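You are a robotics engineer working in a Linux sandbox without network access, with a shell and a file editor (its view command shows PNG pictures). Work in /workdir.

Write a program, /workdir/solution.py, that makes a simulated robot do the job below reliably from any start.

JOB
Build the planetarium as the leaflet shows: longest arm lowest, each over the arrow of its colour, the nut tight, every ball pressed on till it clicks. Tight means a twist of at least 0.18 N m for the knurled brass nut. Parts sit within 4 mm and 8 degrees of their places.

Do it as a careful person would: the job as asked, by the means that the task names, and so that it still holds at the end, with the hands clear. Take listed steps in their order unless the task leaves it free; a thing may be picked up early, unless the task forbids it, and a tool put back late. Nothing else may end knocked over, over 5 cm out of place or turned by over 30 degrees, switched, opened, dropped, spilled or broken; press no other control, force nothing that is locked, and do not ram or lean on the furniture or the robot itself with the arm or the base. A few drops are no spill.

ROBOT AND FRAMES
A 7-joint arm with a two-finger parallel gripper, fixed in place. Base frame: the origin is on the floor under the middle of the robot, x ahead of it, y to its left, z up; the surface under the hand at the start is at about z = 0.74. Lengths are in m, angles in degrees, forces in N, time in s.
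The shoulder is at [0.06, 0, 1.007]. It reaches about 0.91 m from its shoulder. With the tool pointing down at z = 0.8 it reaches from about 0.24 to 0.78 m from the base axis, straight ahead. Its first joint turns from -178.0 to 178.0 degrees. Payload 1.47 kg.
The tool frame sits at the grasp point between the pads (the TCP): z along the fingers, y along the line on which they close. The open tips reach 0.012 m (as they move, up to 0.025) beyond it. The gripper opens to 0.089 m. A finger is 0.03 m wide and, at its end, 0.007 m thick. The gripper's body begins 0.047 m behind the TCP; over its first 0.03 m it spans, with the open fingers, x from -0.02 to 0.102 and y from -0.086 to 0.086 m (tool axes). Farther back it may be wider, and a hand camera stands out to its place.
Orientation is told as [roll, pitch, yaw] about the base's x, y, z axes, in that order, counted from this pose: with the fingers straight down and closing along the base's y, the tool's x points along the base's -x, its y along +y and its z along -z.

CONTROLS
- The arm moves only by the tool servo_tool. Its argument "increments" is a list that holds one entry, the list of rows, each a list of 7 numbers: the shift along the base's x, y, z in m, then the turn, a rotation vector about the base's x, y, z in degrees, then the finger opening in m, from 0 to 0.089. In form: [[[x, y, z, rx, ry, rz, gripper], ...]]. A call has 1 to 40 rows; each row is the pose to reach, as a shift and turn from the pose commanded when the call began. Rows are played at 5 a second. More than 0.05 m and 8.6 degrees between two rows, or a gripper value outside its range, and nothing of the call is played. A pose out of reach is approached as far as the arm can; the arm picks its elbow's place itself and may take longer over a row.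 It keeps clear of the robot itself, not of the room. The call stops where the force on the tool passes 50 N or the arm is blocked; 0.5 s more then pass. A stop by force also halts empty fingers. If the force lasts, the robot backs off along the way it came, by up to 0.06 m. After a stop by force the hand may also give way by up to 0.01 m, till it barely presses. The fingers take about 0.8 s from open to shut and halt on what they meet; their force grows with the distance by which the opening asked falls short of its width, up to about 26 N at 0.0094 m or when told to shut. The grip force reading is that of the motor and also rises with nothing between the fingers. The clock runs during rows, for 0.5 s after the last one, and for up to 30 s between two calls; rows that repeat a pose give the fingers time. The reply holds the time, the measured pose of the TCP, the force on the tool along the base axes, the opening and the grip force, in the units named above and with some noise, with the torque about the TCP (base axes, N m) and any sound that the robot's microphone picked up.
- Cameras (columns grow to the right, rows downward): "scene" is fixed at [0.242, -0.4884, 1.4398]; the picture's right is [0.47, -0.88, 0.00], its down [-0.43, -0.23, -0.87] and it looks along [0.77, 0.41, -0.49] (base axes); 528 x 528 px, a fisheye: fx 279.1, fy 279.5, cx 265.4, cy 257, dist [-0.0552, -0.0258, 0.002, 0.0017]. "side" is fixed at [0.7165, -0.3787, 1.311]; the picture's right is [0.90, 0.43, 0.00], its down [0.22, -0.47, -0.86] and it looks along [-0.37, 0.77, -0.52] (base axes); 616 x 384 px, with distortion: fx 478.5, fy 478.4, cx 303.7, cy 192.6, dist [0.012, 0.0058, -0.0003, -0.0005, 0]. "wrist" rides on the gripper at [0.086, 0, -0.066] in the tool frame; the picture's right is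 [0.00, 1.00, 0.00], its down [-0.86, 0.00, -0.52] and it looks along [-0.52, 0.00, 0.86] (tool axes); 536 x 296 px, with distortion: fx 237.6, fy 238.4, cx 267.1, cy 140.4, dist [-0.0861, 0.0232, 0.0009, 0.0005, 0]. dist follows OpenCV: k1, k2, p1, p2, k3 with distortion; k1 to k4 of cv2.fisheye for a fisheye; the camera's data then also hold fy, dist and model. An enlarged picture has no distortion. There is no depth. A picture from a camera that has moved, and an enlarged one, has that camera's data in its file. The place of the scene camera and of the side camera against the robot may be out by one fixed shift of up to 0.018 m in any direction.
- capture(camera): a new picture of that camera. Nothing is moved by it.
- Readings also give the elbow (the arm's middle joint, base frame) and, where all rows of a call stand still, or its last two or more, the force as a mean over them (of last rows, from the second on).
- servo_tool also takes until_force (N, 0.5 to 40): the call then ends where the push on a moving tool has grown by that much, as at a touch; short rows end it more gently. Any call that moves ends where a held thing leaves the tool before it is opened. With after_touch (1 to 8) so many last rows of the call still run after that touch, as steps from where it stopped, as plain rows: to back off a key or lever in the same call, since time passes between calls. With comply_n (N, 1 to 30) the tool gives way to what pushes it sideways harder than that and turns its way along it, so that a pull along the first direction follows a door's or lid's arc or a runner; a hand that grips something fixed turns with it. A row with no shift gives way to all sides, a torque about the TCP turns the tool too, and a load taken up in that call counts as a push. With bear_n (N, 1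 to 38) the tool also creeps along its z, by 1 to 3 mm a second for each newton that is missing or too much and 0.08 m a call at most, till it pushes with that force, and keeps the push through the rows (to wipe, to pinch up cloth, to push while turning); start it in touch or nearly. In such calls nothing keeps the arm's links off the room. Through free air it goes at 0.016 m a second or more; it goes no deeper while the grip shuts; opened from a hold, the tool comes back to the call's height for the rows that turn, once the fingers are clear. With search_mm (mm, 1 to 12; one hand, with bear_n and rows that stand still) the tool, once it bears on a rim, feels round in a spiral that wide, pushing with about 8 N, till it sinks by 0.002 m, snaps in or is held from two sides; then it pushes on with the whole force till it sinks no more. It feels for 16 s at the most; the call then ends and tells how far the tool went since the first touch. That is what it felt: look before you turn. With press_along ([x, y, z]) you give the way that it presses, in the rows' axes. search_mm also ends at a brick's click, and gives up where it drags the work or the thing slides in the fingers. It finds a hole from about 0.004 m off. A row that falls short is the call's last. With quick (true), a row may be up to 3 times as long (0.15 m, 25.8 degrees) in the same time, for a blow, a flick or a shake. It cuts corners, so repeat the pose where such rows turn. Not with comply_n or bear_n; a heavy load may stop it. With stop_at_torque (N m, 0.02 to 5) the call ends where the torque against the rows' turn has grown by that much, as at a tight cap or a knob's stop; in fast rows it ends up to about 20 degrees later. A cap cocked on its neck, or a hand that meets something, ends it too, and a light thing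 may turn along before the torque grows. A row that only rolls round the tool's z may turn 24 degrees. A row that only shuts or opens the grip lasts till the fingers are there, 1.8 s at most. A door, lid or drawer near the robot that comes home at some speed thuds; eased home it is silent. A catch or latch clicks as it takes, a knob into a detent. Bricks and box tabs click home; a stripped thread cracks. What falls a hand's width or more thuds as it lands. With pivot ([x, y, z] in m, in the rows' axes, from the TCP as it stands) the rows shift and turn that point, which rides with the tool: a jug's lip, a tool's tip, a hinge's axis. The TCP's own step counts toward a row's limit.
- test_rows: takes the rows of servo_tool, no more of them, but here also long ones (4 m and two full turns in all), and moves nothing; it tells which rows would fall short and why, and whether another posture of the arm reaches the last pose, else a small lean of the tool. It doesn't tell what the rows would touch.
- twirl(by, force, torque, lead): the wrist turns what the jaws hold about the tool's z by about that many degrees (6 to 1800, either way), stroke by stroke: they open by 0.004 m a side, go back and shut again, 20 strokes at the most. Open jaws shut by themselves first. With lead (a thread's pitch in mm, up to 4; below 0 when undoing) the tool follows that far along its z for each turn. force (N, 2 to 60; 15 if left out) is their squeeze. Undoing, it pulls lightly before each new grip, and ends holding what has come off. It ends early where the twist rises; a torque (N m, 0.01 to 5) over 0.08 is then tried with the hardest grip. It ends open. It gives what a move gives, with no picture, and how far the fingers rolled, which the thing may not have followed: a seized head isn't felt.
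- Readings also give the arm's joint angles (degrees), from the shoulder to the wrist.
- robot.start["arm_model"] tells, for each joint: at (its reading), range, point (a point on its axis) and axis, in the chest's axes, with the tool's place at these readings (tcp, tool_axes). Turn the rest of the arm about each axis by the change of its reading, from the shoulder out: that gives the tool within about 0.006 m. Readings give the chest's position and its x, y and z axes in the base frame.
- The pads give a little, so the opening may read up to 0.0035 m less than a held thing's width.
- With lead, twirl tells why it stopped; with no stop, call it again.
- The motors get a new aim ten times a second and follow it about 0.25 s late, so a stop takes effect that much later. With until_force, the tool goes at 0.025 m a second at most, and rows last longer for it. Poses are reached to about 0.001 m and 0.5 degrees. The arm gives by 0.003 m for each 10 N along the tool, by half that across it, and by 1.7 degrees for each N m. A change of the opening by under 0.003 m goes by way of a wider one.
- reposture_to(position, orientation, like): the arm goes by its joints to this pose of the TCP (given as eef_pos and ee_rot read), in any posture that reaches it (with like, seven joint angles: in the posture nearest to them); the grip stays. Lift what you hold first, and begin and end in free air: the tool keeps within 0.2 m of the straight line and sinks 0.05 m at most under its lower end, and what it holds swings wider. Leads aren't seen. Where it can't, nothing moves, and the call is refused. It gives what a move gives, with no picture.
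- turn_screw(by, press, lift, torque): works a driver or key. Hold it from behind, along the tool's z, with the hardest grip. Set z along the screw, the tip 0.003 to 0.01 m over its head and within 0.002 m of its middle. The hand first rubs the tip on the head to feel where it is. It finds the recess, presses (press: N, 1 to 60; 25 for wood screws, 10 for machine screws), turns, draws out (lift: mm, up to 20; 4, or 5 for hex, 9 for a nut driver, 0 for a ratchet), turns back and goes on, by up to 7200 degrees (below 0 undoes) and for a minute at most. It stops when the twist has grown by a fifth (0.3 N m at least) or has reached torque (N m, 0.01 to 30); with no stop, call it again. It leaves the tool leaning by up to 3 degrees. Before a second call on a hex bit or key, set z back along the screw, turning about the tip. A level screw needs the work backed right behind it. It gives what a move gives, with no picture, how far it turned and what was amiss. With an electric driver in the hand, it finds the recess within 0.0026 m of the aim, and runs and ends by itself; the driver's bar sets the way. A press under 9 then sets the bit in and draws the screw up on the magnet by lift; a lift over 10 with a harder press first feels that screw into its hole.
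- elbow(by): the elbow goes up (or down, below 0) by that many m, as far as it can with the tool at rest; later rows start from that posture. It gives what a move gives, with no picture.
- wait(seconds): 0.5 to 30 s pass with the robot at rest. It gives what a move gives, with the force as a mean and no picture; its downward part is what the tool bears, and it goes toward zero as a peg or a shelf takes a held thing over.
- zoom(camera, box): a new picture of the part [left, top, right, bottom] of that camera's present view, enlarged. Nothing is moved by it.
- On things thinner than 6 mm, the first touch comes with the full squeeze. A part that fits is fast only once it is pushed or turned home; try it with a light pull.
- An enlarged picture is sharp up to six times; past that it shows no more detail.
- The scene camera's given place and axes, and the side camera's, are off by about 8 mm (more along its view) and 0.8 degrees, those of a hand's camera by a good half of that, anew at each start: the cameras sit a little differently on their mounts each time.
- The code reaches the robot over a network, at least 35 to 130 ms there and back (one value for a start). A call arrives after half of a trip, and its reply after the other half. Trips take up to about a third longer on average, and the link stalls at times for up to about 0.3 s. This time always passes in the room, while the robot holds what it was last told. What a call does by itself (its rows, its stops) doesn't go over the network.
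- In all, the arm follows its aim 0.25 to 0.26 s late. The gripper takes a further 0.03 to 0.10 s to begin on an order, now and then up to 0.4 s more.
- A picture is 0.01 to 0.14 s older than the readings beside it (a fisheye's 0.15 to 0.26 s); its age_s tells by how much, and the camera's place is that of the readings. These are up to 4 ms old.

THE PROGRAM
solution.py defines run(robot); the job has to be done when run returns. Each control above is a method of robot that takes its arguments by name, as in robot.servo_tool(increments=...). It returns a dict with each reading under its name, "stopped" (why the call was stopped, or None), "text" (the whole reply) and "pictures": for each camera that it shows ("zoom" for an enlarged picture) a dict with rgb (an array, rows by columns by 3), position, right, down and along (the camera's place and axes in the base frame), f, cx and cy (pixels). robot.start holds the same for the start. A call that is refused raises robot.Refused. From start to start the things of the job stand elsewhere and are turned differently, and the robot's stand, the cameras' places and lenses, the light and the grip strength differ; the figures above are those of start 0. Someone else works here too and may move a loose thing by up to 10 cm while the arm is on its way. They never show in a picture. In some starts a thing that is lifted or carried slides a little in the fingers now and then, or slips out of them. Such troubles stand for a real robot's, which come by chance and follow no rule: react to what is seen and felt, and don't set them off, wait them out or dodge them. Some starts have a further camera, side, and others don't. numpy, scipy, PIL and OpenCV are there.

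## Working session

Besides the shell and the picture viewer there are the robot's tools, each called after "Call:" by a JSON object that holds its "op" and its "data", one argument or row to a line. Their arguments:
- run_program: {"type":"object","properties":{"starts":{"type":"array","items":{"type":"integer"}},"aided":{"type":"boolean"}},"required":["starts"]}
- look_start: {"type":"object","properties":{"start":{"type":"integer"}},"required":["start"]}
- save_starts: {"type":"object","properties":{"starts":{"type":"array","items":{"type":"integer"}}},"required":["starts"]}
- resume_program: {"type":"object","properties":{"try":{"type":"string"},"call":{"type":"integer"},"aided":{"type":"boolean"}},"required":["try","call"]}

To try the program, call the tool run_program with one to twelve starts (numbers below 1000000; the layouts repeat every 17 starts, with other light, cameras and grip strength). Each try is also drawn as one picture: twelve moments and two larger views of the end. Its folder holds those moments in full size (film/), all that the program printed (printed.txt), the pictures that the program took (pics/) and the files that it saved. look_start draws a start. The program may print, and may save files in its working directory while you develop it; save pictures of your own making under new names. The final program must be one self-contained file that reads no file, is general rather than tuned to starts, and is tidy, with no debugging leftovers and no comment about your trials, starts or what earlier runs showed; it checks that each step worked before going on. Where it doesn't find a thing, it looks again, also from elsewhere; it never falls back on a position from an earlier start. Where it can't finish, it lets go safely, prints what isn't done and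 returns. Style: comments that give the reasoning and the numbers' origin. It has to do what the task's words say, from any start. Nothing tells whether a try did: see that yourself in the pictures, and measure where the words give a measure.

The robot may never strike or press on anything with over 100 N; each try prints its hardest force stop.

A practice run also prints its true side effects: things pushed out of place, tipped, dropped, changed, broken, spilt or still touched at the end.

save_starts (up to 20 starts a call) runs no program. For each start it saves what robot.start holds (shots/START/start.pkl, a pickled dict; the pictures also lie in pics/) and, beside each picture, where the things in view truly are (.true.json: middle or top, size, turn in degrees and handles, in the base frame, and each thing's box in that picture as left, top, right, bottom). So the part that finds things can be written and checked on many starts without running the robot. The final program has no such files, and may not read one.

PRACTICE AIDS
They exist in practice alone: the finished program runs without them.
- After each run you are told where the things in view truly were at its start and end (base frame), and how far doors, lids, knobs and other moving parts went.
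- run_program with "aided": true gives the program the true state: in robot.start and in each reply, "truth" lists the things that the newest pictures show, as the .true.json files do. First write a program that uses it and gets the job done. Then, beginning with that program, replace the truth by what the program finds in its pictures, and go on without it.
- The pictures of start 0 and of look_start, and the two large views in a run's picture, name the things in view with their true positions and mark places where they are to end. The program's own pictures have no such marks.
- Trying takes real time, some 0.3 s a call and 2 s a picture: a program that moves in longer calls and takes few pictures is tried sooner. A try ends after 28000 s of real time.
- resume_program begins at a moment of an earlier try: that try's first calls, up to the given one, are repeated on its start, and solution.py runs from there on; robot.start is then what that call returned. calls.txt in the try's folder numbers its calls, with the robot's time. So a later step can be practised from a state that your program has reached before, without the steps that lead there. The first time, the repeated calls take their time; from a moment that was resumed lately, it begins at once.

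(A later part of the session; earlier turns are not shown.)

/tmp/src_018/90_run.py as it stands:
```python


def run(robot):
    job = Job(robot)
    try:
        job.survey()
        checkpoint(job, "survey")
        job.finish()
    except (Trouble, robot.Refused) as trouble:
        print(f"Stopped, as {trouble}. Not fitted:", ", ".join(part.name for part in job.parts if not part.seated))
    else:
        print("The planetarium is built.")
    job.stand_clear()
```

```bash
cd /workdir; ls; wc -l src/*.py; cat src/00_head.py src/10_geometry.py src/15_parts.py
```

```text
build.py
dev
pics
runs
shots
solution.py
src
src_022
start0
v
     7 src/00_head.py
   125 src/10_geometry.py
   256 src/15_parts.py
   207 src/20_robot.py
   224 src/30_room.py
   299 src/40_camera.py
   166 src/45_map.py
    78 src/47_tumble.py
   261 src/50_survey.py
   287 src/55_look.py
   241 src/60_grasp.py
   347 src/70_job.py
    15 src/90_run.py
  2513 total
"""Builds the planetarium in the order of its leaflet.

Everything is found with the hand camera. Its mounting error is first measured on the
star chart's arrows. A sweep over the table then gives a map of the parts and of what is
in the way. Each part is looked at again just before it is gripped, measured in the hand,
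and brought down on its place with a limit on the force.
"""
from itertools import islice, product

import cv2
import numpy as np
from scipy import ndimage
from scipy.spatial import ConvexHull
from scipy.spatial.transform import Rotation

X, Y, Z = np.eye(3)


class Trouble(Exception):
    """A step did not work out; the message says which."""


# ------------------------------------------------------------------ geometry
# Lengths are in mm and angles in degrees; poses are 4 x 4 matrices.

def rot(vector):
    return Rotation.from_rotvec(np.radians(vector)).as_matrix()


def rotvec(matrix):
    return np.degrees(Rotation.from_matrix(matrix).as_rotvec())


def pose(turn=np.eye(3), place=(0, 0, 0)):
    T = np.eye(4)
    T[:3, :3], T[:3, 3] = turn, place
    return T


def inverse(T):
    return pose(T[:3, :3].T, -T[:3, :3].T @ T[:3, 3])


def apply(T, points):
    return np.asarray(points, float) @ T[:3, :3].T + T[:3, 3]


def shifted(T, by):
    return pose(T[:3, :3], T[:3, 3] + by)


def norm(v):
    return np.linalg.norm(v, axis=-1)


def unit(v):
    return v / np.maximum(norm(v), 1e-12)[..., None]


def wrap(angle):
    return (angle + 180) % 360 - 180


def bearing(v):
    return np.degrees(np.arctan2(v[..., 1], v[..., 0]))


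def heading(angle):
    a = np.radians(angle)
    return np.stack([np.cos(a), np.sin(a), np.zeros_like(a)], -1)


def angle_between(a, b):
    return np.degrees(np.arccos(np.clip((unit(a) * unit(b)).sum(-1), -1, 1)))


def tilt_of(T):
    return angle_between(T[:3, 2], Z)


def swing(a, b):
    """The shortest turn that takes direction a to direction b."""
    axis = np.cross(a, b)
    if norm(axis) < 1e-9:
        axis = np.cross(a, X if abs(unit(a)[0]) < 0.9 else Y)
    return rot(unit(axis) * angle_between(a, b))


def apart(A, B):
    """Distance and angle between two poses."""
    return norm(A[:3, 3] - B[:3, 3]), norm(rotvec(B[:3, :3] @ A[:3, :3].T))


def between(A, B, share):
    turn = rot(share * rotvec(B[:3, :3] @ A[:3, :3].T)) @ A[:3, :3]
    return pose(turn, A[:3, 3] + share * (B[:3, 3] - A[:3, 3]))


def pointing_down(yaw, lean=0):
    """Tool axes with the camera on the side opposite to yaw. A positive lean swings
    the hand away from its camera's side, so that the camera looks more steeply down."""
    return rot(yaw * Z) @ rot(lean * Y) @ np.diag([-1., 1., -1.])


def circle(radius, z=0., x=0., y=0., n=48):
    return radius * heading(np.arange(n) * 360 / n) + (x, y, z)


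def cylinder(radius, low, high, x=0., y=0.):
    return np.vstack([circle(radius, low, x, y), circle(radius, high, x, y)])


def corners(x0, x1, y0, y1, z0, z1):
    return np.array([[x, y, z] for x in (x0, x1) for y in (y0, y1) for z in (z0, z1)], float)


def beads(a, b, radius, spacing=None):
    """A rod as a row of spheres (x, y, z, radius), for clearance sums."""
    a, b = np.asarray(a, float), np.asarray(b, float)
    n = int(np.ceil(norm(b - a) / (spacing or radius))) + 1
    return with_radius(np.linspace(a, b, n), radius)


def with_radius(points, radius):
    points = np.atleast_2d(points)
    return np.column_stack([points, np.full(len(points), radius)])


def moved(T, spheres):
    return np.column_stack([apply(T, spheres[:, :3]), spheres[:, 3]])



# ------------------------------------------------------------------ the kit
# Sizes were measured in enlarged pictures. A part has solids (convex point sets, whose
# outlines show in a picture), marks (polygons on its faces) and beads (for clearance).

ARMS = ("blue", "teal", "yellow", "orange", "red", "green", "white", "brown")   # longest first
ARROWS = ("green", "blue", "orange", "white", "teal", "red", "brown", "yellow")  # anticlockwise
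RADIUS = {"sun": 24, "red": 9, "green": 11, "white": 10.5, "brown": 8, "moon": 6.5,     # in the leaflet's order
          "blue": 12.5, "teal": 13, "yellow": 16, "orange": 19}
CHART, COLLAR, POST_TOP = 18, 34, 138.5     # heights over the table
HUB = 12                                    # height of an arm's hub, and of the nut's rim
RISER = 7                                   # thickness of the rod that carries a pin
TRAY_FLOOR, TRAY_RIM = 6, 8.5

# A hue is the red and the blue share of a colour, in per cent; shadows hardly change it.
# These were measured with the white balance that gives the arrows the hues listed here.
ARROW_HUE = {"green": (27.7, 23.6), "blue": (23.6, 48.7), "orange": (54.6, 14), "white": (38, 27.6),
             "teal": (21.5, 36), "red": (60.3, 17.4), "brown": (48, 19.8), "yellow": (48.4, 13)}
ARM_HUE = {"blue": (25, 47), "teal": (24.5, 35), "yellow": (49, 12.7), "orange": (54, 15),
           "red": (65, 14), "green": (26, 22.4), "white": (38.3, 27.3), "brown": (50, 17.5)}
# The balls are patterned, so each has a range of hues.
BALL_HUE = {"sun": ((56, 10), (61, 5)), "orange": ((45, 21), (57.5, 11)), "yellow": ((50.3, 12), (52, 10)),
            "teal": ((25.5, 34), (20, 37)), "blue": ((26.5, 43), (24.4, 46.5)), "green": ((23, 36), (27, 21)),
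            "white": ((39.3, 26.5), (41, 24.5)), "red": ((61, 16.5), (67.5, 12.2)),
            "brown": ((48.8, 19.2), (52, 16)), "moon": ((37.8, 28.7), (36.5, 30.2))}
WOOD, SLATE, PAPER = (43.8, 22.5), (36.3, 31.7), (38.2, 27.8)


class Part:
    """top is the radius and height of the circle by which a part is known from above."""
    pose = None         # on the table or on the model
    grip = None         # in the tool frame, while it is held
    seated = False
    oriented = False    # whether it has been seen which way a ball's stub points
    tumbled = False     # whether it may have fallen or been knocked, and so lie in any attitude
    ups = (Z,)          # roughly which of its directions may point up when it lies on level ground
    graze = 1.2         # how far the fingertips keep off the ground when they take it
    length, hole = 0, 0             # of an arm's beam; the radius of the opening through it
    merit, leads = 1., ()           # how surely it was seen, and where else it may be
    ruled_out = np.empty((0, 4))    # spheres in which a close look did not find it
    shapes, marks = (), ()
    placed = None, None             # the last pose for which the beads were placed, and the result
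    roughness = 0.7     # how far its edges may lie off those of the model, in a good fit

    def solids(self, eye):
        return self.shapes

    def cover(self, eye):
        """What of it hides other things."""
        return self.solids(eye)

    def spheres(self):
        if self.placed[0] is not self.pose:
            self.placed = self.pose, moved(self.pose, self.beads)
        return self.placed[1]

    def height(self, turn):
        """Of its origin, when it touches level ground in that attitude."""
        return -(np.vstack(self.shapes) @ turn[2]).min()

    def skin(self):
        """Points spread evenly and in no order over its surface, and the normals there."""
        hulls, random = [ConvexHull(solid) for solid in self.shapes], np.random.default_rng(0)
        faces = np.vstack([hull.points[hull.simplices] for hull in hulls])
        areas = norm(np.cross(faces[:, 1] - faces[:, 0], faces[:, 2] - faces[:, 0]))
        chosen = random.choice(len(faces), 500, p=areas / areas.sum())
        points = (random.dirichlet((1, 1, 1), 500)[..., None] * faces[chosen]).sum(1)
        normals = np.vstack([hull.equations[:, :3] for hull in hulls])[chosen]
        outer = np.all([((points + normals / 2) @ hull.equations[:, :3].T + hull.equations[:, 3]).max(1) > 0 for hull in hulls], 0)
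        outer &= norm(points[:, :2]) >= self.hole
        return points[outer], normals[outer]

    def attitudes(self):
        """The turns in which it rests: near each of the ups, the one with its middle lowest."""
        body = np.vstack(self.shapes) - self.beads[:, :3].mean(0)
        cones = [directions(1.5, up, 27) for up in self.ups[1:]]
        return [np.eye(3)] + [swing(cone[(body @ cone.T).min(0).argmax()], Z) for cone in cones]

    def holds(self):
        """Where it can be pinched: cost, point, closing direction, width, and how far past the point the tips go."""
        radius, height = self.top
        return [(6 * abs(way @ self.pose[2, :3]), 0.6 * height * Z, way, 2 * radius, 6) for way in self.diameters()]

    def diameters(self):
        """Directions across a round part's axis, in its own frame, starting from the level one."""
        up = self.pose[2, :3]
        turns = range(0, 180, 15) if norm(up[:2]) < 0.17 else (0, 8, -8, 20, -20)
        return [rot(turn * Z) @ unit(np.cross(Z, up) + 1e-6 * X) for turn in turns]


class Chart(Part):
    """The base: origin on the table under the post, x towards the green arrow."""
    name = "star chart"
    arrow = np.array([[56.96, -14.27, CHART], [83.26, 0, CHART], [56.96, 14.27, CHART]])
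    beads = with_radius(np.vstack([circle(r, 4, n=r // 2) for r in (22, 37, 52, 67, 80)]), 12)

    def __init__(self):
        self.marks = [self.arrow @ rot(45 * k * Z).T for k in range(8)]

    def cover(self, eye):
        return self.marks


class Post(Part):
    name = "post"
    shapes = (cylinder(22, CHART, 26), cylinder(14, CHART, COLLAR),
              corners(-5, 5, -5, 5, COLLAR, 126.4), cylinder(4, 126, POST_TOP))
    beads = np.vstack([beads((0, 0, COLLAR), (0, 0, 123), 7, 4), beads((0, 0, 128), (0, 0, POST_TOP - 3), 4),
                       with_radius(circle(13, 24, n=10), 10)])

    def __init__(self, chart):
        self.chart = chart

    @property
    def pose(self):
        return self.chart.pose


class Arm(Part):
    """Origin in the middle of the hub's underside, x along the beam."""
    ups, hole = (Z, Y, -Y, -Z), 6.5

    def __init__(self, colour):
        self.name, self.colour, self.level = colour + " arm", colour, ARMS.index(colour)
        self.length, self.hue, self.top = 146 - 15 * self.level, ARM_HUE[colour], (14, HUB)
        self.arrow = 45 * ARROWS.index(colour)
        # The risers bring all planets' pins to one height. A pin is given by its foot.
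        self.pins = {colour: np.array([self.length, 0, 100. - HUB * self.level])}
        # The beam comes in pieces, so that one which passes behind the camera can be left out.
        self.shapes = [cylinder(14, 0, HUB)]
        self.shapes += [corners(x, min(x + 62, self.length + 5), -5, 5, 1, 7) for x in range(10, self.length, 55)]
        self.beads = [with_radius(circle(8, 6, n=10), 6.5)]
        self.beads += [beads((14, y, 4), (self.length + 3, y, 4), 3.5, 5) for y in (-2, 2)]
        if colour == "green":
            self.pins["moon"] = np.array([self.length, 29, 44.])
            self.shapes.append(corners(self.length - 5, self.length + 5, 0, 34, 1, 7))
            self.beads.append(beads((self.length, 0, 4), (self.length, 30, 4), 5.3, 4))
        for x, y, z in self.pins.values():
            self.shapes += [cylinder(RISER / 2, 7, z, x, y),
                            np.vstack([cylinder(1.75, z, z + 4.8, x, y), circle(0.8, z + 6, x, y)])]
            self.beads.append(beads((x, y, 7), (x, y, z + 3), 3.8))
        self.beads = np.vstack(self.beads)
        # The square hole is cut so that the arm points along its arrow.
        self.marks = [circle(5.2 * 2 ** 0.5, HUB, n=4) @ rot((45 - self.arrow) * Z).T]

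    def holds(self):
        """The hub is best: it gives the deepest hold, and a push from the post goes straight through it.
        The others are for an arm that lies far out, among other things or on its side."""
        holds = [(abs(turn) / 60, 8 * Z, heading(90 + turn), 28, 6.8) for turn in (0, 20, -20, 40, -40)]
        holds += [(1, (r, 0, 6), Y, 10, 5) for r in (47, 31, 70, 96, 125) if r < self.length - 4]
        holds += [(2, (x, y, min(z - 1, 24)), heading(turn), RISER, 6) for x, y, z in self.pins.values()
                  for turn in range(0, 180, 30)]
        return holds + [(1, (0, 0, 6), Z, HUB, 10)]


class Nut(Part):
    """Origin in the middle of its underside."""
    name, hue, top, roughness = "nut", ((51.3, 12), (55, 7.6)), (15, HUB), 1.6     # it is fluted
    pins, ups = {"sun": np.array([0, 0, 19.5])}, (Z, X, X - Z)
    shapes = (cylinder(14.7, 0, HUB), cylinder(6, HUB, 19.5), cylinder(1.75, 19.5, 24.5))
    beads = np.vstack([with_radius(circle(8.5, 6, n=10), 7), with_radius((0, 0, 18), 7)])


class Ring(Part):
    """Origin in the middle of its underside."""
    name, hue, top, hole = "ring", (43, 22.5), (28, 4), 16.5
    shapes = (cylinder(28, 0, 4),)
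    marks = (circle(16.5, 4),)
    beads = with_radius(circle(24, 2, n=30), 4.5)
    graze = 0           # lying flat, it leaves the pads little to hold


class Ball(Part):
    """Origin at the centre; the stub with the hole points along -z, once that has been seen."""

    def __init__(self, colour):
        self.colour, self.radius, self.hue = colour, RADIUS[colour], BALL_HUE[colour]
        self.top = (self.radius, 0)
        self.name = colour if colour in ("sun", "moon") else colour + " planet"
        self.depth = np.sqrt(self.radius ** 2 - 25) + 4     # from the centre to the stub's end
        self.shapes = [cylinder(5, -self.depth, 4 - self.depth)]
        self.beads = np.array([[0, 0, 0, self.radius], [0, 0, 4 - self.depth, 5]])
        # Circles round the stub's axis: radius, how far out, and whether their face looks out or back.
        self.rims = [(5, self.depth, 1), (2.2, self.depth, 1)]
        self.girth = self.radius, 0                         # the widest place, and how far below the centre
        if colour == "yellow":                              # has a flange for the ring
            self.rims += [(18.5, 4.3, 1), (18.5, 2, -1)]
            self.girth = 18.5, 3.1
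            self.shapes.append(cylinder(18.5, -4.3, -2))
            self.top = (17.5, 0)
            self.beads = np.vstack([self.beads, with_radius(circle(15.5, -3.1, n=16), 3)])

    def solids(self, eye):
        share = (self.radius / norm(eye)) ** 2
        limb = circle(self.radius * np.sqrt(1 - share), n=72) @ swing(Z, eye).T + share * eye
        return [limb] + self.shapes if self.oriented else [limb]

    def skin(self):
        normals = np.random.default_rng(0).permutation(directions(14))
        return self.radius * normals, normals

    def height(self, turn):
        return max(self.radius, super().height(turn))

    def holds(self):
        """Best is to close across the stub's axis, so that leaning the hand can right the ball.
        The other holds serve only to bring it out of a tight spot."""
        radius, below = self.girth
        up = self.pose[2, :3]
        ways = [heading(yaw) for yaw in range(0, 180, 15)] if norm(up[:2]) < 0.17 else [
            rot(turn * up) @ unit(np.cross(Z, up)) for turn in (0, 8, -8, 20, -20, 35, -35, 50, -50)]
        return [(6 * abs(way[2]), -below * Z, way, 2 * radius, min(0.5 * self.radius + 3, 10)) for way in ways
                if abs(way[2]) < 0.7]


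class Tray(Part):
    """A shallow tray; origin on the table under its middle, x along its longer side."""

    def __init__(self, name, width, pegs):
        self.name, self.half = name, np.array([145, width / 2])
        x, y = self.half
        self.marks = [np.array([[-x, -y, 8], [x, -y, 8], [x, y, 8], [-x, y, 8]])]
        self.beads = np.reshape([[(x, y, 8, 6.5), (x, y, 17, 2.5)] for x, y in pegs], (-1, 4))


class Leaflet(Part):
    """Origin in the middle of its lower edge; it leans back along y."""
    name = "leaflet"
    slope = np.array([0, np.cos(np.radians(62)), np.sin(np.radians(62))])
    marks = (np.array([-205 * X, 205 * X, 205 * X + 300 * slope, -205 * X + 300 * slope]),)
    beads = with_radius(np.arange(-210, 211, 15)[:, None] * X + 12 * np.cross(slope, X), 15)
    beads = (beads + np.outer(np.arange(10, 311, 15), [*slope, 0])[:, None]).reshape(-1, 4)

    def cover(self, eye):
        """In tiles, since a solid hides all that is farther than its nearest corner."""
        tile = np.array([0 * X, 62 * X, 62 * X + 50 * self.slope, 50 * self.slope])
        return [tile + x * X + up * self.slope for x in range(-217, 217, 62) for up in range(0, 300, 50)]


class Heap(Part):
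    """Something of unknown shape, to be kept clear of."""
    pose = np.eye(4)

    def __init__(self, merit):
        self.merit = merit
        self.clear()

    def clear(self):
        self.beads = np.empty((0, 4))

    def enter(self, spheres):
        self.beads = np.vstack([self.beads, spheres])

    def spheres(self):
        return self.beads
```

```bash
cd /workdir; cat src/60_grasp.py
```

```text
# ------------------------------------------------------------------ choosing a grip

class Grasp:
    """A tool pose that takes a part where it is so wide, and what speaks against it.
    The fingers come down on it from rise mm higher, and go up as far with it."""

    def __init__(self, cost, tool, width):
        self.cost, self.tool, self.width = cost, tool, width
        self.opening, self.rise = OPEN, 42


def approach(tool, rise, back):
    """Poses on the way out from a tool pose: straight up, then back along the fingers."""
    path = [shifted(tool, h * Z) for h in np.linspace(0, rise, int(rise / 14) + 2)]
    return path + [shifted(path[-1], -d * tool[:3, 2]) for d in (back / 2, back) if back]


class Planner(Lookout):
    """Chooses grips and the poses in which parts are brought to their places."""

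    def seat(self, part):
        """The part's pose in the finished model; for a round part, any turn about z will do."""
        if isinstance(part, Arm):
            return self.chart.pose @ pose(rot(part.arrow * Z), (COLLAR + HUB * part.level) * Z)
        if isinstance(part, Nut):
            return self.chart.pose @ pose(place=(COLLAR + HUB * len(ARMS)) * Z)
        if isinstance(part, Ring):
            return pose(place=self.seat(self.balls["yellow"])[:3, 3] - 1.7 * Z)
        carrier = self.carrier(part)
        T = carrier.pose if carrier.seated else self.seat(carrier)
        return pose(place=apply(T, carrier.pins[part.colour]) + part.depth * Z)

    def rise(self, part):
        """How far over its seat a part is clear of what it goes on."""
        if isinstance(part, Arm):
            return POST_TOP - COLLAR - HUB * part.level
        return 20 if isinstance(part, Ring) else 8.5 if isinstance(part, Nut) else 6

    def pinch(self, cost, point, R, width, deep, asides, floor, graze):
        """Grips with the tool's axes R that have the point on the pads: deep mm from their
        tips, or less (down to 2) where the tips would come within graze of the ground
        or the floor given, and so many mm aside from their middle line. The best two are given."""
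        reach = finger_reach(width)
        tips = np.array([(x, side * (width / 2 + y), 0) for x in np.linspace(-16, 16, 5)
                         for y in (0, 5, 10, 14) for side in (-1, 1)])
        points = point + (tips + [[(-aside, 0, deep)] for aside in asides]) @ R.T
        lacks = np.maximum(0, (np.maximum(self.room.ground(points), floor) + graze - points[..., 2]).max(1)) / -R[2, 2]
        found = [Grasp(cost + abs(aside) / 15 + 3 * lack / deep, pose(R, point - R @ (aside, 0, reach - deep + lack)), width)
                 for aside, lack in zip(asides, lacks) if deep - lack >= 2]
        return sorted(found, key=lambda grasp: grasp.cost)[:2]

    def grasps(self, part):
        """The ways to take a part as it lies: each of its holds, with either finger
        on either side and the hand leaning one way or the other."""
        found = []
        for cost, point, closing, width, deep in part.holds():
            closing = part.pose[:3, :3] @ closing
            if abs(closing[2]) > 0.5:
                continue
            # On the riser of an upright arm, the tips stay over the beam.
            floor = part.pose[2, 3] + 7.5 if width == RISER and tilt_of(part.pose) < 20 else 0
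            for y in (closing, -closing):
                z = unit(y[2] * y - Z)
                for lean in (0, 10, -10, 20, -20, 30, -30, 40, -40, 48, -48) if isinstance(part, Ball) else (
                        0, 15, -15, 33, -33, 40, -40, 48, -48):
                    R = np.column_stack([np.cross(y, z), y, z]) @ rot(lean * Y)
                    found += self.pinch(cost + abs(lean) / 60 + 3 * abs(y[2]), apply(part.pose, point), R, width, deep,
                                        (0, 5, -5, 10, -10) if lean else (0,), floor, part.graze)[:1 + isinstance(part, Ball)]
        return found

    def rate(self, tools, width, rise, back, skip, margin=1.5):
        """For tool poses at which the fingers close or open: a cost (infinite where it can't be
        done with that margin, there or on the approach) and the opening to use."""
        room, chain = self.room, self.hand.chain
        paths = [approach(tool, rise, back) for tool in tools]
        joints, ok = chain.solve([path[0] for path in paths])
        over, ok_over = chain.solve([shifted(path[-1], 15 * Z) for path in paths], joints)
        ok &= ok_over
        costs, openings = np.full(len(tools), np.inf), np.zeros(len(tools))
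        strain = np.maximum(chain.strain(joints), chain.strain(over))
        for i in np.nonzero(ok)[0]:
            path = paths[i]
            shut = room.clearance(path, width, skip, tips=12, horizon=12).min()
            if shut < margin or room.arm_clearance(joints[i])[0] < 10:
                continue
            for spare in (7, 4):
                wide = min(width + 2 * spare, OPEN)
                least = min(shut, room.clearance(path, wide, skip, tips=12, horizon=12).min())
                cost = strain[i] + (12 - least) ** 2 / 25 + (7 - spare) / 6
                if least >= margin and cost < costs[i]:
                    costs[i], openings[i] = cost, wide
                if least >= 12:
                    break
        return costs, openings

    def placings(self, part, grip, width):
        """(cost, seat, opening) of the best way to bring a part held like this to its seat."""
        seat = self.seat(part)
        seats = [seat] if isinstance(part, Arm) else [seat @ pose(rot(spin * Z)) for spin in range(0, 360, 15)]
        tools = [T @ inverse(grip) for T in seats]
        lean = np.degrees(np.arcsin(np.clip(tools[0][2, 0], -1, 1)))
        # The nut is turned about the tool's axis, so it has to sit on that axis.
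        off_axis = isinstance(part, Nut) and (tools[0][2, 2] > -0.997 or abs(grip[0, 3]) > 2)
        out_of_sight = not -25 < grip[0, 3] < 60 or abs(grip[1, 3]) > 20
        # A plan keeps something in hand, since the grip will come out a little different.
        held = part.grip is not None
        if off_axis or out_of_sight or tools[0][2, 2] > -0.6 + 0.06 * held or abs(tools[0][2, 1]) > 0.3 + 0.06 * held:
            return np.inf, seat, OPEN
        costs, openings = self.rate(tools, width, self.rise(part) + 4, 24, [part.name], 0.3 if held else 2.5)
        if isinstance(part, Ball):
            # The camera sees the stub under a ball only if the hand leans to its side.
            costs += max(0, lean + 20) / 8 + max(0, -30 - lean) / 15
            hovering = [approach(tool, self.rise(part) + 4, 24)[-1] for tool in tools]
            costs += 4 * self.hidden(hovering, [apply(T, grip[:3, 3]) for T in hovering], part.radius + 6, [part.name])
            costs += 3 * self.hidden(hovering, [seat[:3, 3] - part.depth * Z] * len(tools), 8, [part.name, self.carrier(part).name])
        else:
            # A flat part's place in the hand is best seen from above, and an arm
            # held by its beam pivots if the hub catches on the post.
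            costs += max(0, -lean) / 6 + 7 * (width < 20) + 7 * (width == RISER)
        best = costs.argmin()
        return costs[best], seats[best], openings[best]

    def picks(self, part):
        """The grips for which the hand has room where the part lies, the best first."""
        options = self.grasps(part)
        for width in {grasp.width for grasp in options}:
            group = [grasp for grasp in options if grasp.width == width]
            costs, openings = self.rate([grasp.tool for grasp in group], width, 6, 0, [part.name])
            for grasp, cost, opening in zip(group, costs, openings):
                grasp.cost, grasp.opening = grasp.cost + cost, opening
        # The hand must also keep off the part's own riser and beam.
        rest = [name for name in self.room.things if name != part.name]
        options = [grasp for grasp in options if np.isfinite(grasp.cost) and (
            not isinstance(part, Arm) or self.room.clearance(grasp.tool, grasp.opening, rest, tips=12)[0] > 0.8)]
        for grasp in options:
            load = moved(inverse(grasp.tool) @ part.pose, part.beads)
            rooms = self.room.clearance([shifted(grasp.tool, up * Z) for up in (6, 18, 30, 42, 65, 90)],
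                                        grasp.opening, [part.name], load, 12, 12)
            least = rooms[1:].min()
            grasp.rise = 42 if least > min(rooms[0], 3) else 6
            grasp.cost += (12 - max(least, 0)) ** 2 / 40
        return sorted(options, key=lambda grasp: grasp.cost)

    def passable(self, part, grasp):
        """Whether the open hand has a way to the grip, and a way from it with the part."""
        room, T, hover = self.room, part.pose, shifted(grasp.tool, grasp.rise * Z)
        if not self.hand.chain.solve(hover)[1][0] or room.way_out(hover, grasp.opening, None) is None:
            return False
        part.pose = None
        way = room.way_out(hover, grasp.width, moved(inverse(grasp.tool) @ T, part.beads))
        part.pose = T
        return way is not None

    def plan(self, part, picks):
        """The cheapest grip that serves both to take the part and to seat it, and its cost."""
        best, known, blocked = (np.inf, None), {}, 0
        for grasp in picks:
            if grasp.cost >= best[0] or blocked > 8:
                break
            grip = inverse(grasp.tool) @ part.pose
            # Grips that differ only by a turn about a round part's axis are seated alike.
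            key = id(grasp) if isinstance(part, Arm) else (*np.round(grip[:3, 2] * 12), round(grip[0, 3] / 4))
            if key not in known:
                known[key] = self.placings(part, grip, grasp.width)[0]
            if grasp.cost + known[key] < best[0]:
                if self.passable(part, grasp):
                    best = grasp.cost + known[key], grasp
                else:
                    blocked += 1
        return best

    def fenced_in(self, part):
        """Whether the parts that are fitted before it will leave the hand little room to take it."""
        earlier = {other: other.pose for other in self.parts[:self.parts.index(part)]}
        for other in earlier:
            other.pose = self.seat(other)
        model = np.vstack([other.spheres() for other in earlier])
        nearest = norm(part.spheres()[:, None, :2] - model[:, :2]).min()
        fenced = nearest < 110 and not any(grasp.cost < 4 and grasp.rise > 6 for grasp in self.picks(part))
        log("fenced", part.name, nearest, fenced)
        for other, T in earlier.items():
            other.pose = T
        return fenced

    def any_grip(self, part, picks):
        """The best grip for moving the part; if it is not upright, one in which a lean rights it most."""
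        up = part.pose[:3, 2]
        picks = sorted(picks, key=lambda g: g.cost + angle_between(g.tool[:3, 2], -up) / 12 + 8 * abs(g.tool[:3, 1] @ up))
        return next((grasp for grasp in picks[:25] if self.passable(part, grasp)), None)

    def rests(self, part, spot):
        """(cost, pose) for ways to let go of the held part at a spot, the best upright.
        One that can't be righted in this grip is brought nearer to it."""
        found = []
        upright = np.degrees(np.arctan2(part.grip[0, 2], -part.grip[2, 2]))
        for lean in [upright] if abs(upright) < 35 else [*range(-50, 51, 10)] + [upright] * int(abs(upright) < 52):
            R = pointing_down(0, lean) @ part.grip[:3, :3]
            if tilt_of(R) < 9:
                R = swing(R[:, 2], Z) @ R
            height = part.height(R)
            # A ball that is neither upright nor on its side would topple when let go.
            fall = (height - part.radius) * (tilt_of(R) > 1) if isinstance(part, Ball) else 0
            found += [(tilt_of(R) / 12 + fall, pose(rot(yaw * Z) @ R, spot + height * Z)) for yaw in range(0, 360, 30)]
        return found

    def parking(self, part, width):
        """The pose at which to set the held part down for a better grip, and the opening there."""
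        room = self.room
        spheres = np.vstack([room.spheres()] + [moved(self.seat(arm), arm.beads) for arm in self.arms.values()])
        free = np.array([(norm(spheres[:, :2] - spot[:2]) - spheres[:, 3]).min() for spot in self.spots])
        out = norm((self.spots - self.hand.chain.shoulder)[:, :2])
        costs = (np.abs(out - 500) / 100) ** 2 + np.maximum(0, 110 - free) / 25 + norm(self.spots - self.hand.pose[:3, 3]) / 250
        best, weighed = (np.inf, None, None), 0
        while costs.min() < best[0] - 3 and weighed < 8:
            spot, spot_cost = self.spots[costs.argmin()], costs.min()
            costs[norm(self.spots - spot) < 40] = np.inf
            rests = [(cost, T) for cost, T in self.rests(part, spot) if self.level(moved(T, part.beads), spot)]
            if not rests:
                continue
            tools = [T @ inverse(part.grip) for _, T in rests]
            rated, openings = self.rate(tools, width, 27, 0, [])
            # The fingertips must stay off the ground.
            rated += np.where(room.clearance(tools, width, horizon=1) < -1, np.inf, [cost for cost, _ in rests])
            for i in np.argsort(rated)[:2]:
                if spot_cost + rated[i] < best[0] - 3:
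                    part.pose = rests[i][1]
                    total = spot_cost + rated[i] + min(self.plan(part, self.picks(part))[0], 12)
                    part.pose, weighed = None, weighed + 1
                    log("parking", spot, spot_cost, rated[i], total, tilt_of(rests[i][1]))
                    if total < best[0]:
                        best = total, rests[i][1], openings[i]
        return best[1:]

    def level(self, spheres, spot):
        """Whether spheres lie over free table or tray of the spot's height."""
        others = self.room.spheres()
        return ((self.room.ground(spheres[:, :3] + circle(10, n=4)[:, None]) == spot[2]).all()
                and norm(spheres[:, None, :2] - self.spots[:, :2]).min(1).max() < 35
                and (norm(spheres[:, None, :3] - others[:, :3]) - others[:, 3] - spheres[:, 3:]).min() > 12)
```

```bash
cd /workdir; cat src/70_job.py src/90_run.py
```

```text
# ------------------------------------------------------------------ taking and setting down

class Handler(Planner):

    def go(self, goal, opening=None, rest=2):
        if not self.room.travel(goal, opening, rest):
            raise Trouble("the hand did not get there")

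    def lower(self, goal, force, step=5, **options):
        """Down until the goal is reached or the push has grown by force. How many mm are missing."""
        self.hand.line(goal, step, until_force=force, rest=2, **options)
        log("  lower", self.hand.pose[:3, 3] - goal[:3, 3], self.hand.force)
        return self.hand.pose[2, 3] - goal[2, 3]

    def back_off(self, height, opening=None, back=0):
        """Open the fingers, if asked, then go straight up and back along them."""
        hand = self.hand
        if opening is not None:
            hand.grip(opening)
        top = shifted(hand.aim, height * Z)
        return hand.play(paced(hand.aim, top, 16) + paced(top, shifted(top, -back * top[:3, 2]), 16))

    def holding(self):
        """The pads give by up to 3.5 mm; empty fingers close by 10 mm or more."""
        return -6 < self.hand.gap - self.width < 2.5

    def take(self, part, grasp, views):
        hand = self.hand
        before = part.pose
        self.go(shifted(grasp.tool, grasp.rise * Z), grasp.opening)
        part.tumbled = True         # should this fail, it is measured anew from all sides
        close = self.picture(part)
        if not (self.confirm(part, [close], 4) and self.confirm(part, views + [close])):
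            raise Trouble("it is no longer there")
        tool = part.pose @ inverse(before) @ grasp.tool if isinstance(part, Arm) else shifted(grasp.tool, (part.pose - before)[:3, 3])
        tool[:3, :3] = swing(tool[:3, 2], grasp.tool[:3, 2]) @ tool[:3, :3]
        over = shifted(tool, min(grasp.rise, 22) * Z)
        hand.line(over, 12, rest=2)
        hand.settle(over, 0.8)
        if self.lower(tool, 5) > 3:
            # Whatever it was, the next grip keeps off it.
            tips = corners(-9, 9, -hand.gap / 2 - 4, hand.gap / 2 + 4, *[finger_reach(hand.gap) + 3] * 2)
            self.bumps.enter(with_radius(apply(hand.pose, tips), 7))
            hand.line(over, 12)
            raise Trouble("the fingers met something on the way down")
        hand.settle(tool, 0.5, 3)
        log("  at grasp", hand.pose[:3, 3] - tool[:3, 3], hand.force)
        hand.grip(max(grasp.width - 12, 0))
        log("  shut", hand.gap, hand.force)
        self.width = grasp.width
        if not self.holding():
            self.back_off(grasp.rise, grasp.opening)
            raise Trouble("the fingers did not close on it")
        grip = inverse(hand.pose) @ part.pose
        # The fingers have drawn it to their middle.
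        grip[1, 3] = (inverse(tool) @ part.pose)[1, 3]
        self.hold(part, grip)
        self.bumps.clear()
        # No part weighs more than 1 N. One that pulls back is fast on something, which must stay down.
        low, top = hand.aim, shifted(hand.aim, grasp.rise * Z)
        if not hand.play(paced(low, shifted(low, 6 * Z), 2) + paced(shifted(low, 6 * Z), top, 6), until_force=5):
            if self.holding() and hand.pose[2, 3] < top[2, 3] - 3:
                self.lower(low, 8, step=2)
                self.unhold(part)
                self.back_off(grasp.rise, grasp.opening)
        if part.grip is None or not self.holding():
            raise Trouble("it did not come up")

    def set_down(self, part):
        hand = self.hand
        self.measure_grip(part)
        T, opening = self.parking(part, self.width)
        if T is None:
            raise Trouble("there is no place to set it down")
        tool = T @ inverse(part.grip)
        self.go(shifted(tool, 30 * Z))
        hand.line(shifted(tool, 5 * Z), 12)
        self.lower(shifted(tool, -3 * Z), 2.5, step=1)
        self.unhold(part)
        part.tumbled = tilt_of(T) > 1
        self.back_off(42, opening)

    def feel(self, part):
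        """If the fingers have lost the part, it is sought where it will have fallen."""
        self.hand.wait(1)
        if part.grip is not None and not self.holding():
            self.unhold(part)
            place = part.pose[:3, 3]
            if norm((place - self.seat(part)[:3, 3])[:2]) < 4:      # it may have dropped into its place
                self.back_off(30, self.width + 8)
                if not isinstance(part, (Ball, Nut)) and self.check(part):
                    return
            part.tumbled = True
            part.pose, part.merit = self.lying(part, place, bearing(part.pose[:3, 0])), 0.

    def move_aside(self, part):
        views = self.find(part)
        grasp = self.any_grip(part, self.picks(part))
        if grasp is not None:
            self.take(part, grasp, views)
            self.set_down(part)

    def fetch(self, part):
        """Take the part in a grip that can seat it, by way of other grips if need be."""
        for regrips in range(5):
            views = self.find(part)
            picks = self.picks(part)
            cost, grasp = self.plan(part, picks)
            direct = grasp is not None and cost < picks[0].cost + (12 if isinstance(part, Arm) else 8) + 3 * regrips
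            if not direct:
                grasp = self.any_grip(part, picks)
            if grasp is None:
                self.bumps.clear()
                raise Trouble("there is no room for the fingers round it")
            log("plan", part.name, direct, cost, grasp.cost, grasp.width, grasp.opening, grasp.rise, (inverse(grasp.tool) @ part.pose)[:3, 3], "lean", np.degrees(np.arcsin(grasp.tool[2, 0])))
            self.take(part, grasp, views)
            if direct:
                return
            self.set_down(part)
        raise Trouble("no grip was found that could seat it")


# ------------------------------------------------------------------ the job

class Job(Handler):

    def survey(self):
        for _ in range(3):
            self.find_chart()
            if self.calibrate():
                self.map_table()
                return self.watch_model()
        raise Trouble("the camera could not be measured on the star chart")

    def present(self, part):
        """Bring the held part just over its seat, measuring both on the way.
        Returns the tool pose that seats it, and the opening that will let it go."""
        hand, rise = self.hand, self.rise(part) + 4
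        for _ in range(3):
            cost, seat, opening = self.placings(part, part.grip, self.width)
            if not np.isfinite(cost):
                self.set_down(part)
                raise Trouble("it can't be seated in this grip")
            planned, before = seat @ inverse(part.grip), self.seat(part)
            hover = approach(planned, rise, 24)[-1]
            self.go(hover, rest=3)
            if not self.measure_grip(part):
                raise Trouble("it is not seen in the hand")
            if not self.measure_model(part):
                self.watch_model()
                # If it is where it was, it was only hidden from here.
                if apart(self.seat(part), before)[0] > 2:
                    continue
                self.go(hover, rest=3)
            now = self.seat(part)
            tool = (now if isinstance(part, Arm) else pose(seat[:3, :3], now[:3, 3])) @ inverse(part.grip)
            distance, angle = apart(tool, planned)
            # The way down was checked for the planned pose only.
            if distance < 7 and angle < (3 if isinstance(part, Nut) else 8):
                hand.line(shifted(tool, rise * Z), 8, rest=2)
                hand.settle(shifted(tool, rise * Z), 0.35)
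                log("  over seat", hand.pose[:3, 3] - tool[:3, 3], apart(hand.pose, tool)[1])
                return tool, opening
        raise Trouble("it does not keep still in the hand")

    def withdraw(self, part, tool):
        """Lift a part that did not go home off its post or pin again, yielding sideways."""
        top = shifted(self.hand.aim, (tool[2, 3] + self.rise(part) + 6 - self.hand.aim[2, 3]) * Z)
        self.hand.line(top, 5, comply_n=2, until_force=12)

    def leave(self, part, opening):
        """Let go of a part on its seat, draw back and see that it stayed there."""
        self.unhold(part)
        self.back_off(self.rise(part) + 4, opening, 24)
        if not self.check(part):
            raise Trouble("it did not stay in its place")

    def check(self, part):
        """Whether the part is seen in its place: well within the 4 mm and 8 degrees allowed."""
        self.measure_chart()
        seat = self.seat(part)
        part.pose, part.oriented = seat, True
        for attempt in range(3):
            if attempt:
                self.look_aslant(part)
            sigma = (0.4, 0.4, 2, 1, 1, 2) if isinstance(part, Arm) else (1, 1, 2, 3, 3, 0.01)
            T, share = fit(part, seat, [self.picture(part)], sigma, 2.5, self.others(part), seat[:3, :3])
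            distance, angle = apart(T, seat)
            log("check", part.name, share, (inverse(seat) @ T)[:3, 3], rotvec(seat[:3, :3].T @ T[:3, :3]))
            if share > (0.35 if attempt else 0.5) and distance < 3 and angle < 6:
                part.pose, part.seated = T if isinstance(part, Arm) else seat, True
                return True
        return False

    def rub(self, part, radius, twist):
        """Circle a part that has caught on a rim, in a widening spiral and with a push of only
        3 N, which doesn't drag the base along, until it sinks where the hole is."""
        hand = self.hand
        T = hand.aim @ part.grip
        for steps in np.arange(1, 37).reshape(4, 9):
            sunk = (T - hand.aim @ part.grip)[2, 3]
            if sunk > 2.5:
                break
            places = T[:3, 3] + radius * (steps[:, None] / 36) ** 0.6 * heading(50. * steps) - sunk * Z
            turns = rot(twist * (np.sin(1.9 * steps) * np.minimum(1, steps / 12))[:, None] * Z) @ T[:3, :3]
            hand.play([pose(R, place) @ inverse(part.grip) for R, place in zip(turns, places)],
                      rest=0, bear_n=3, press_along=[0, 0, -1])
            log("  rubbed", (self.hand.pose @ part.grip - T)[:3, 3], self.hand.force)

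    def thread(self, arm):
        """The hole has 0.2 mm of play a side, so the hand lets the post guide it. An arm caught on
        the post's shoulder is 8 mm or more too high; one that is nearer has slid in the fingers."""
        hand = self.hand
        tool, opening = self.present(arm)
        for attempt in range(3):
            if attempt:
                self.rub(arm, 1.5, 2.5)
                hand.line(pose(tool[:3, :3], hand.aim[:3, 3]))
            missing = self.lower(shifted(hand.aim, (tool[2, 3] - 4 - hand.aim[2, 3]) * Z), 6, comply_n=1.5) - 4
            if not self.holding():
                raise Trouble("it slipped out of the fingers")
            if missing < 6:
                return self.leave(arm, opening)
        self.withdraw(arm, tool)
        raise Trouble("it stuck on the post")

    def screw(self, nut):
        """Set the nut on the stud and turn it till the twist is half as much again as is asked for.
        The stud stands 8.5 mm over the arms and takes some six turns; a call makes up to three."""
        hand = self.hand
        tool, _ = self.present(nut)
        if not 5 < self.lower(shifted(tool, 4 * Z), 3, step=1.5) + 4 < 10.5:
            self.withdraw(nut, tool)
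            raise Trouble("it did not meet the stud")
        hold = (hand.pose - hand.pose @ nut.grip)[2, 3]
        self.unhold(nut)
        for _ in range(8):
            hand.twirl(by=1080, lead=1.25, torque=0.27)
            tight, turn = "torque" in hand.stopped, swing(hand.pose[:3, 2], -Z) @ hand.pose[:3, :3]
            height = self.gauge(nut, hand.pose[2, 3] - hold - 0.5)
            if tight and height < 1.5:
                self.back_off(40)
                nut.pose, nut.seated = self.seat(nut), True
                return
            tool = pose(turn, nut.pose[:3, 3] + hold * Z)
            if apart(hand.pose, tool)[0] > 15:
                self.go(shifted(tool, 40 * Z), 44)
            hand.line(tool, 5)
            if tight:       # it binds before it is down: ease it
                hand.twirl(by=-150, lead=-1.25)
        self.back_off(40, 44)
        raise Trouble("it did not screw down")

    def gauge(self, nut, guess):
        """How far over its seat the nut stands on the stud, as seen from here or else from other sides."""
        for attempt in range(3):
            if attempt == 1:
                self.back_off(40, 44)
            if attempt:
                self.look_aslant(nut)
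            self.measure_chart()
            seat = self.seat(nut)
            T = shifted(seat, np.clip(guess - seat[2, 3], 0, 9) * Z)
            nut.pose, share = fit(nut, T, [self.picture(nut, 20)], (0.3, 0.3, 3, 0.1, 0.1, 0.01), 3, self.others(nut))
            log("twirled", self.hand.gap, "guess", guess - seat[2, 3], "nut", nut.pose[2, 3] - seat[2, 3], share)
            if share > 0.5:
                return nut.pose[2, 3] - seat[2, 3]
        raise Trouble("it is not seen on the stud")

    def press(self, ball):
        """A ball snaps on at some 3 N. Rows of 1 mm keep the push from overshooting much."""
        hand = self.hand
        tool, opening = self.present(ball)
        hand.heard = ""
        missing = self.lower(shifted(tool, -7 * Z), 8, step=1) - 7
        if not hand.heard_snap() and missing > 1.5 and self.holding():
            self.rub(ball, 2, 0)
        if not hand.heard_snap() and hand.pose[2, 3] - tool[2, 3] < 3:
            self.lower(shifted(hand.aim, -9 * Z), 14, step=1, comply_n=1)
        if not hand.heard_snap():
            self.withdraw(ball, tool)
            raise Trouble("it did not click")
        self.leave(ball, opening)

    def lay(self, ring):
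        """The planet's round top centres the ring, which has 0.5 mm of play a side."""
        tool, opening = self.present(ring)
        if self.lower(shifted(tool, -1.5 * Z), 3, step=2, comply_n=1) > 1.5 + 5:
            self.withdraw(ring, tool)
            raise Trouble("it did not go over the planet")
        self.leave(ring, opening)

    def fit_on(self, part):
        """Fetch and seat a part. After any trouble, go on from what the fingers and the camera tell."""
        action = {Arm: self.thread, Nut: self.screw, Ball: self.press, Ring: self.lay}[type(part)]
        searches = 0
        for attempt in range(12):
            try:
                if part.grip is not None and attempt % 3 == 0:
                    self.set_down(part)
                if part.grip is None:
                    self.fetch(part)
                    checkpoint(self, "held " + part.name)
                action(part)
                checkpoint(self, part.name)
                return
            except (Trouble, self.hand.robot.Refused) as trouble:
                print(f"{part.name}: {trouble}")
                log("TROUBLE", part.name, trouble)
                self.feel(part)
                checkpoint(self, "trouble " + part.name)
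                if part.seated:
                    return
                searches += part.pose is None and part.grip is None
                if searches == 2:
                    break
        raise Trouble(f"the {part.name} could not be fitted")

    def clear_site(self):
        """Parts that the growing model would fence in are moved aside while there is room."""
        for part in self.parts[1:]:
            if part.pose is not None and self.fenced_in(part):
                try:
                    self.move_aside(part)
                except (Trouble, self.hand.robot.Refused) as trouble:
                    print(f"{part.name}: {trouble}")
                    log("TROUBLE", part.name, trouble)
                    self.feel(part)
                    if part.grip is not None:
                        self.set_down(part)

    def finish(self):
        for part in self.parts:
            if not part.seated:
                self.fit_on(part)

    def stand_clear(self):
        """Put down whatever is held, and take the hand up and away from the model."""
        for part in self.parts:
            if part.grip is not None:
                try:
                    self.set_down(part)
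                except (Trouble, self.hand.robot.Refused) as trouble:
                    print(f"{part.name}: still in the hand, as {trouble}")
        self.room.travel(self.overhead(self.azimuth(self.hand.pose[:3, 3]), height=430))


def run(robot):
    job = Job(robot)
    try:
        job.survey()
        checkpoint(job, "survey")
        job.clear_site()
        checkpoint(job, "cleared")
        job.finish()
    except (Trouble, robot.Refused) as trouble:
        print(f"Stopped, as {trouble}. Not fitted:", ", ".join(part.name for part in job.parts if not part.seated))
    else:
        print("The planetarium is built.")
    job.stand_clear()
```

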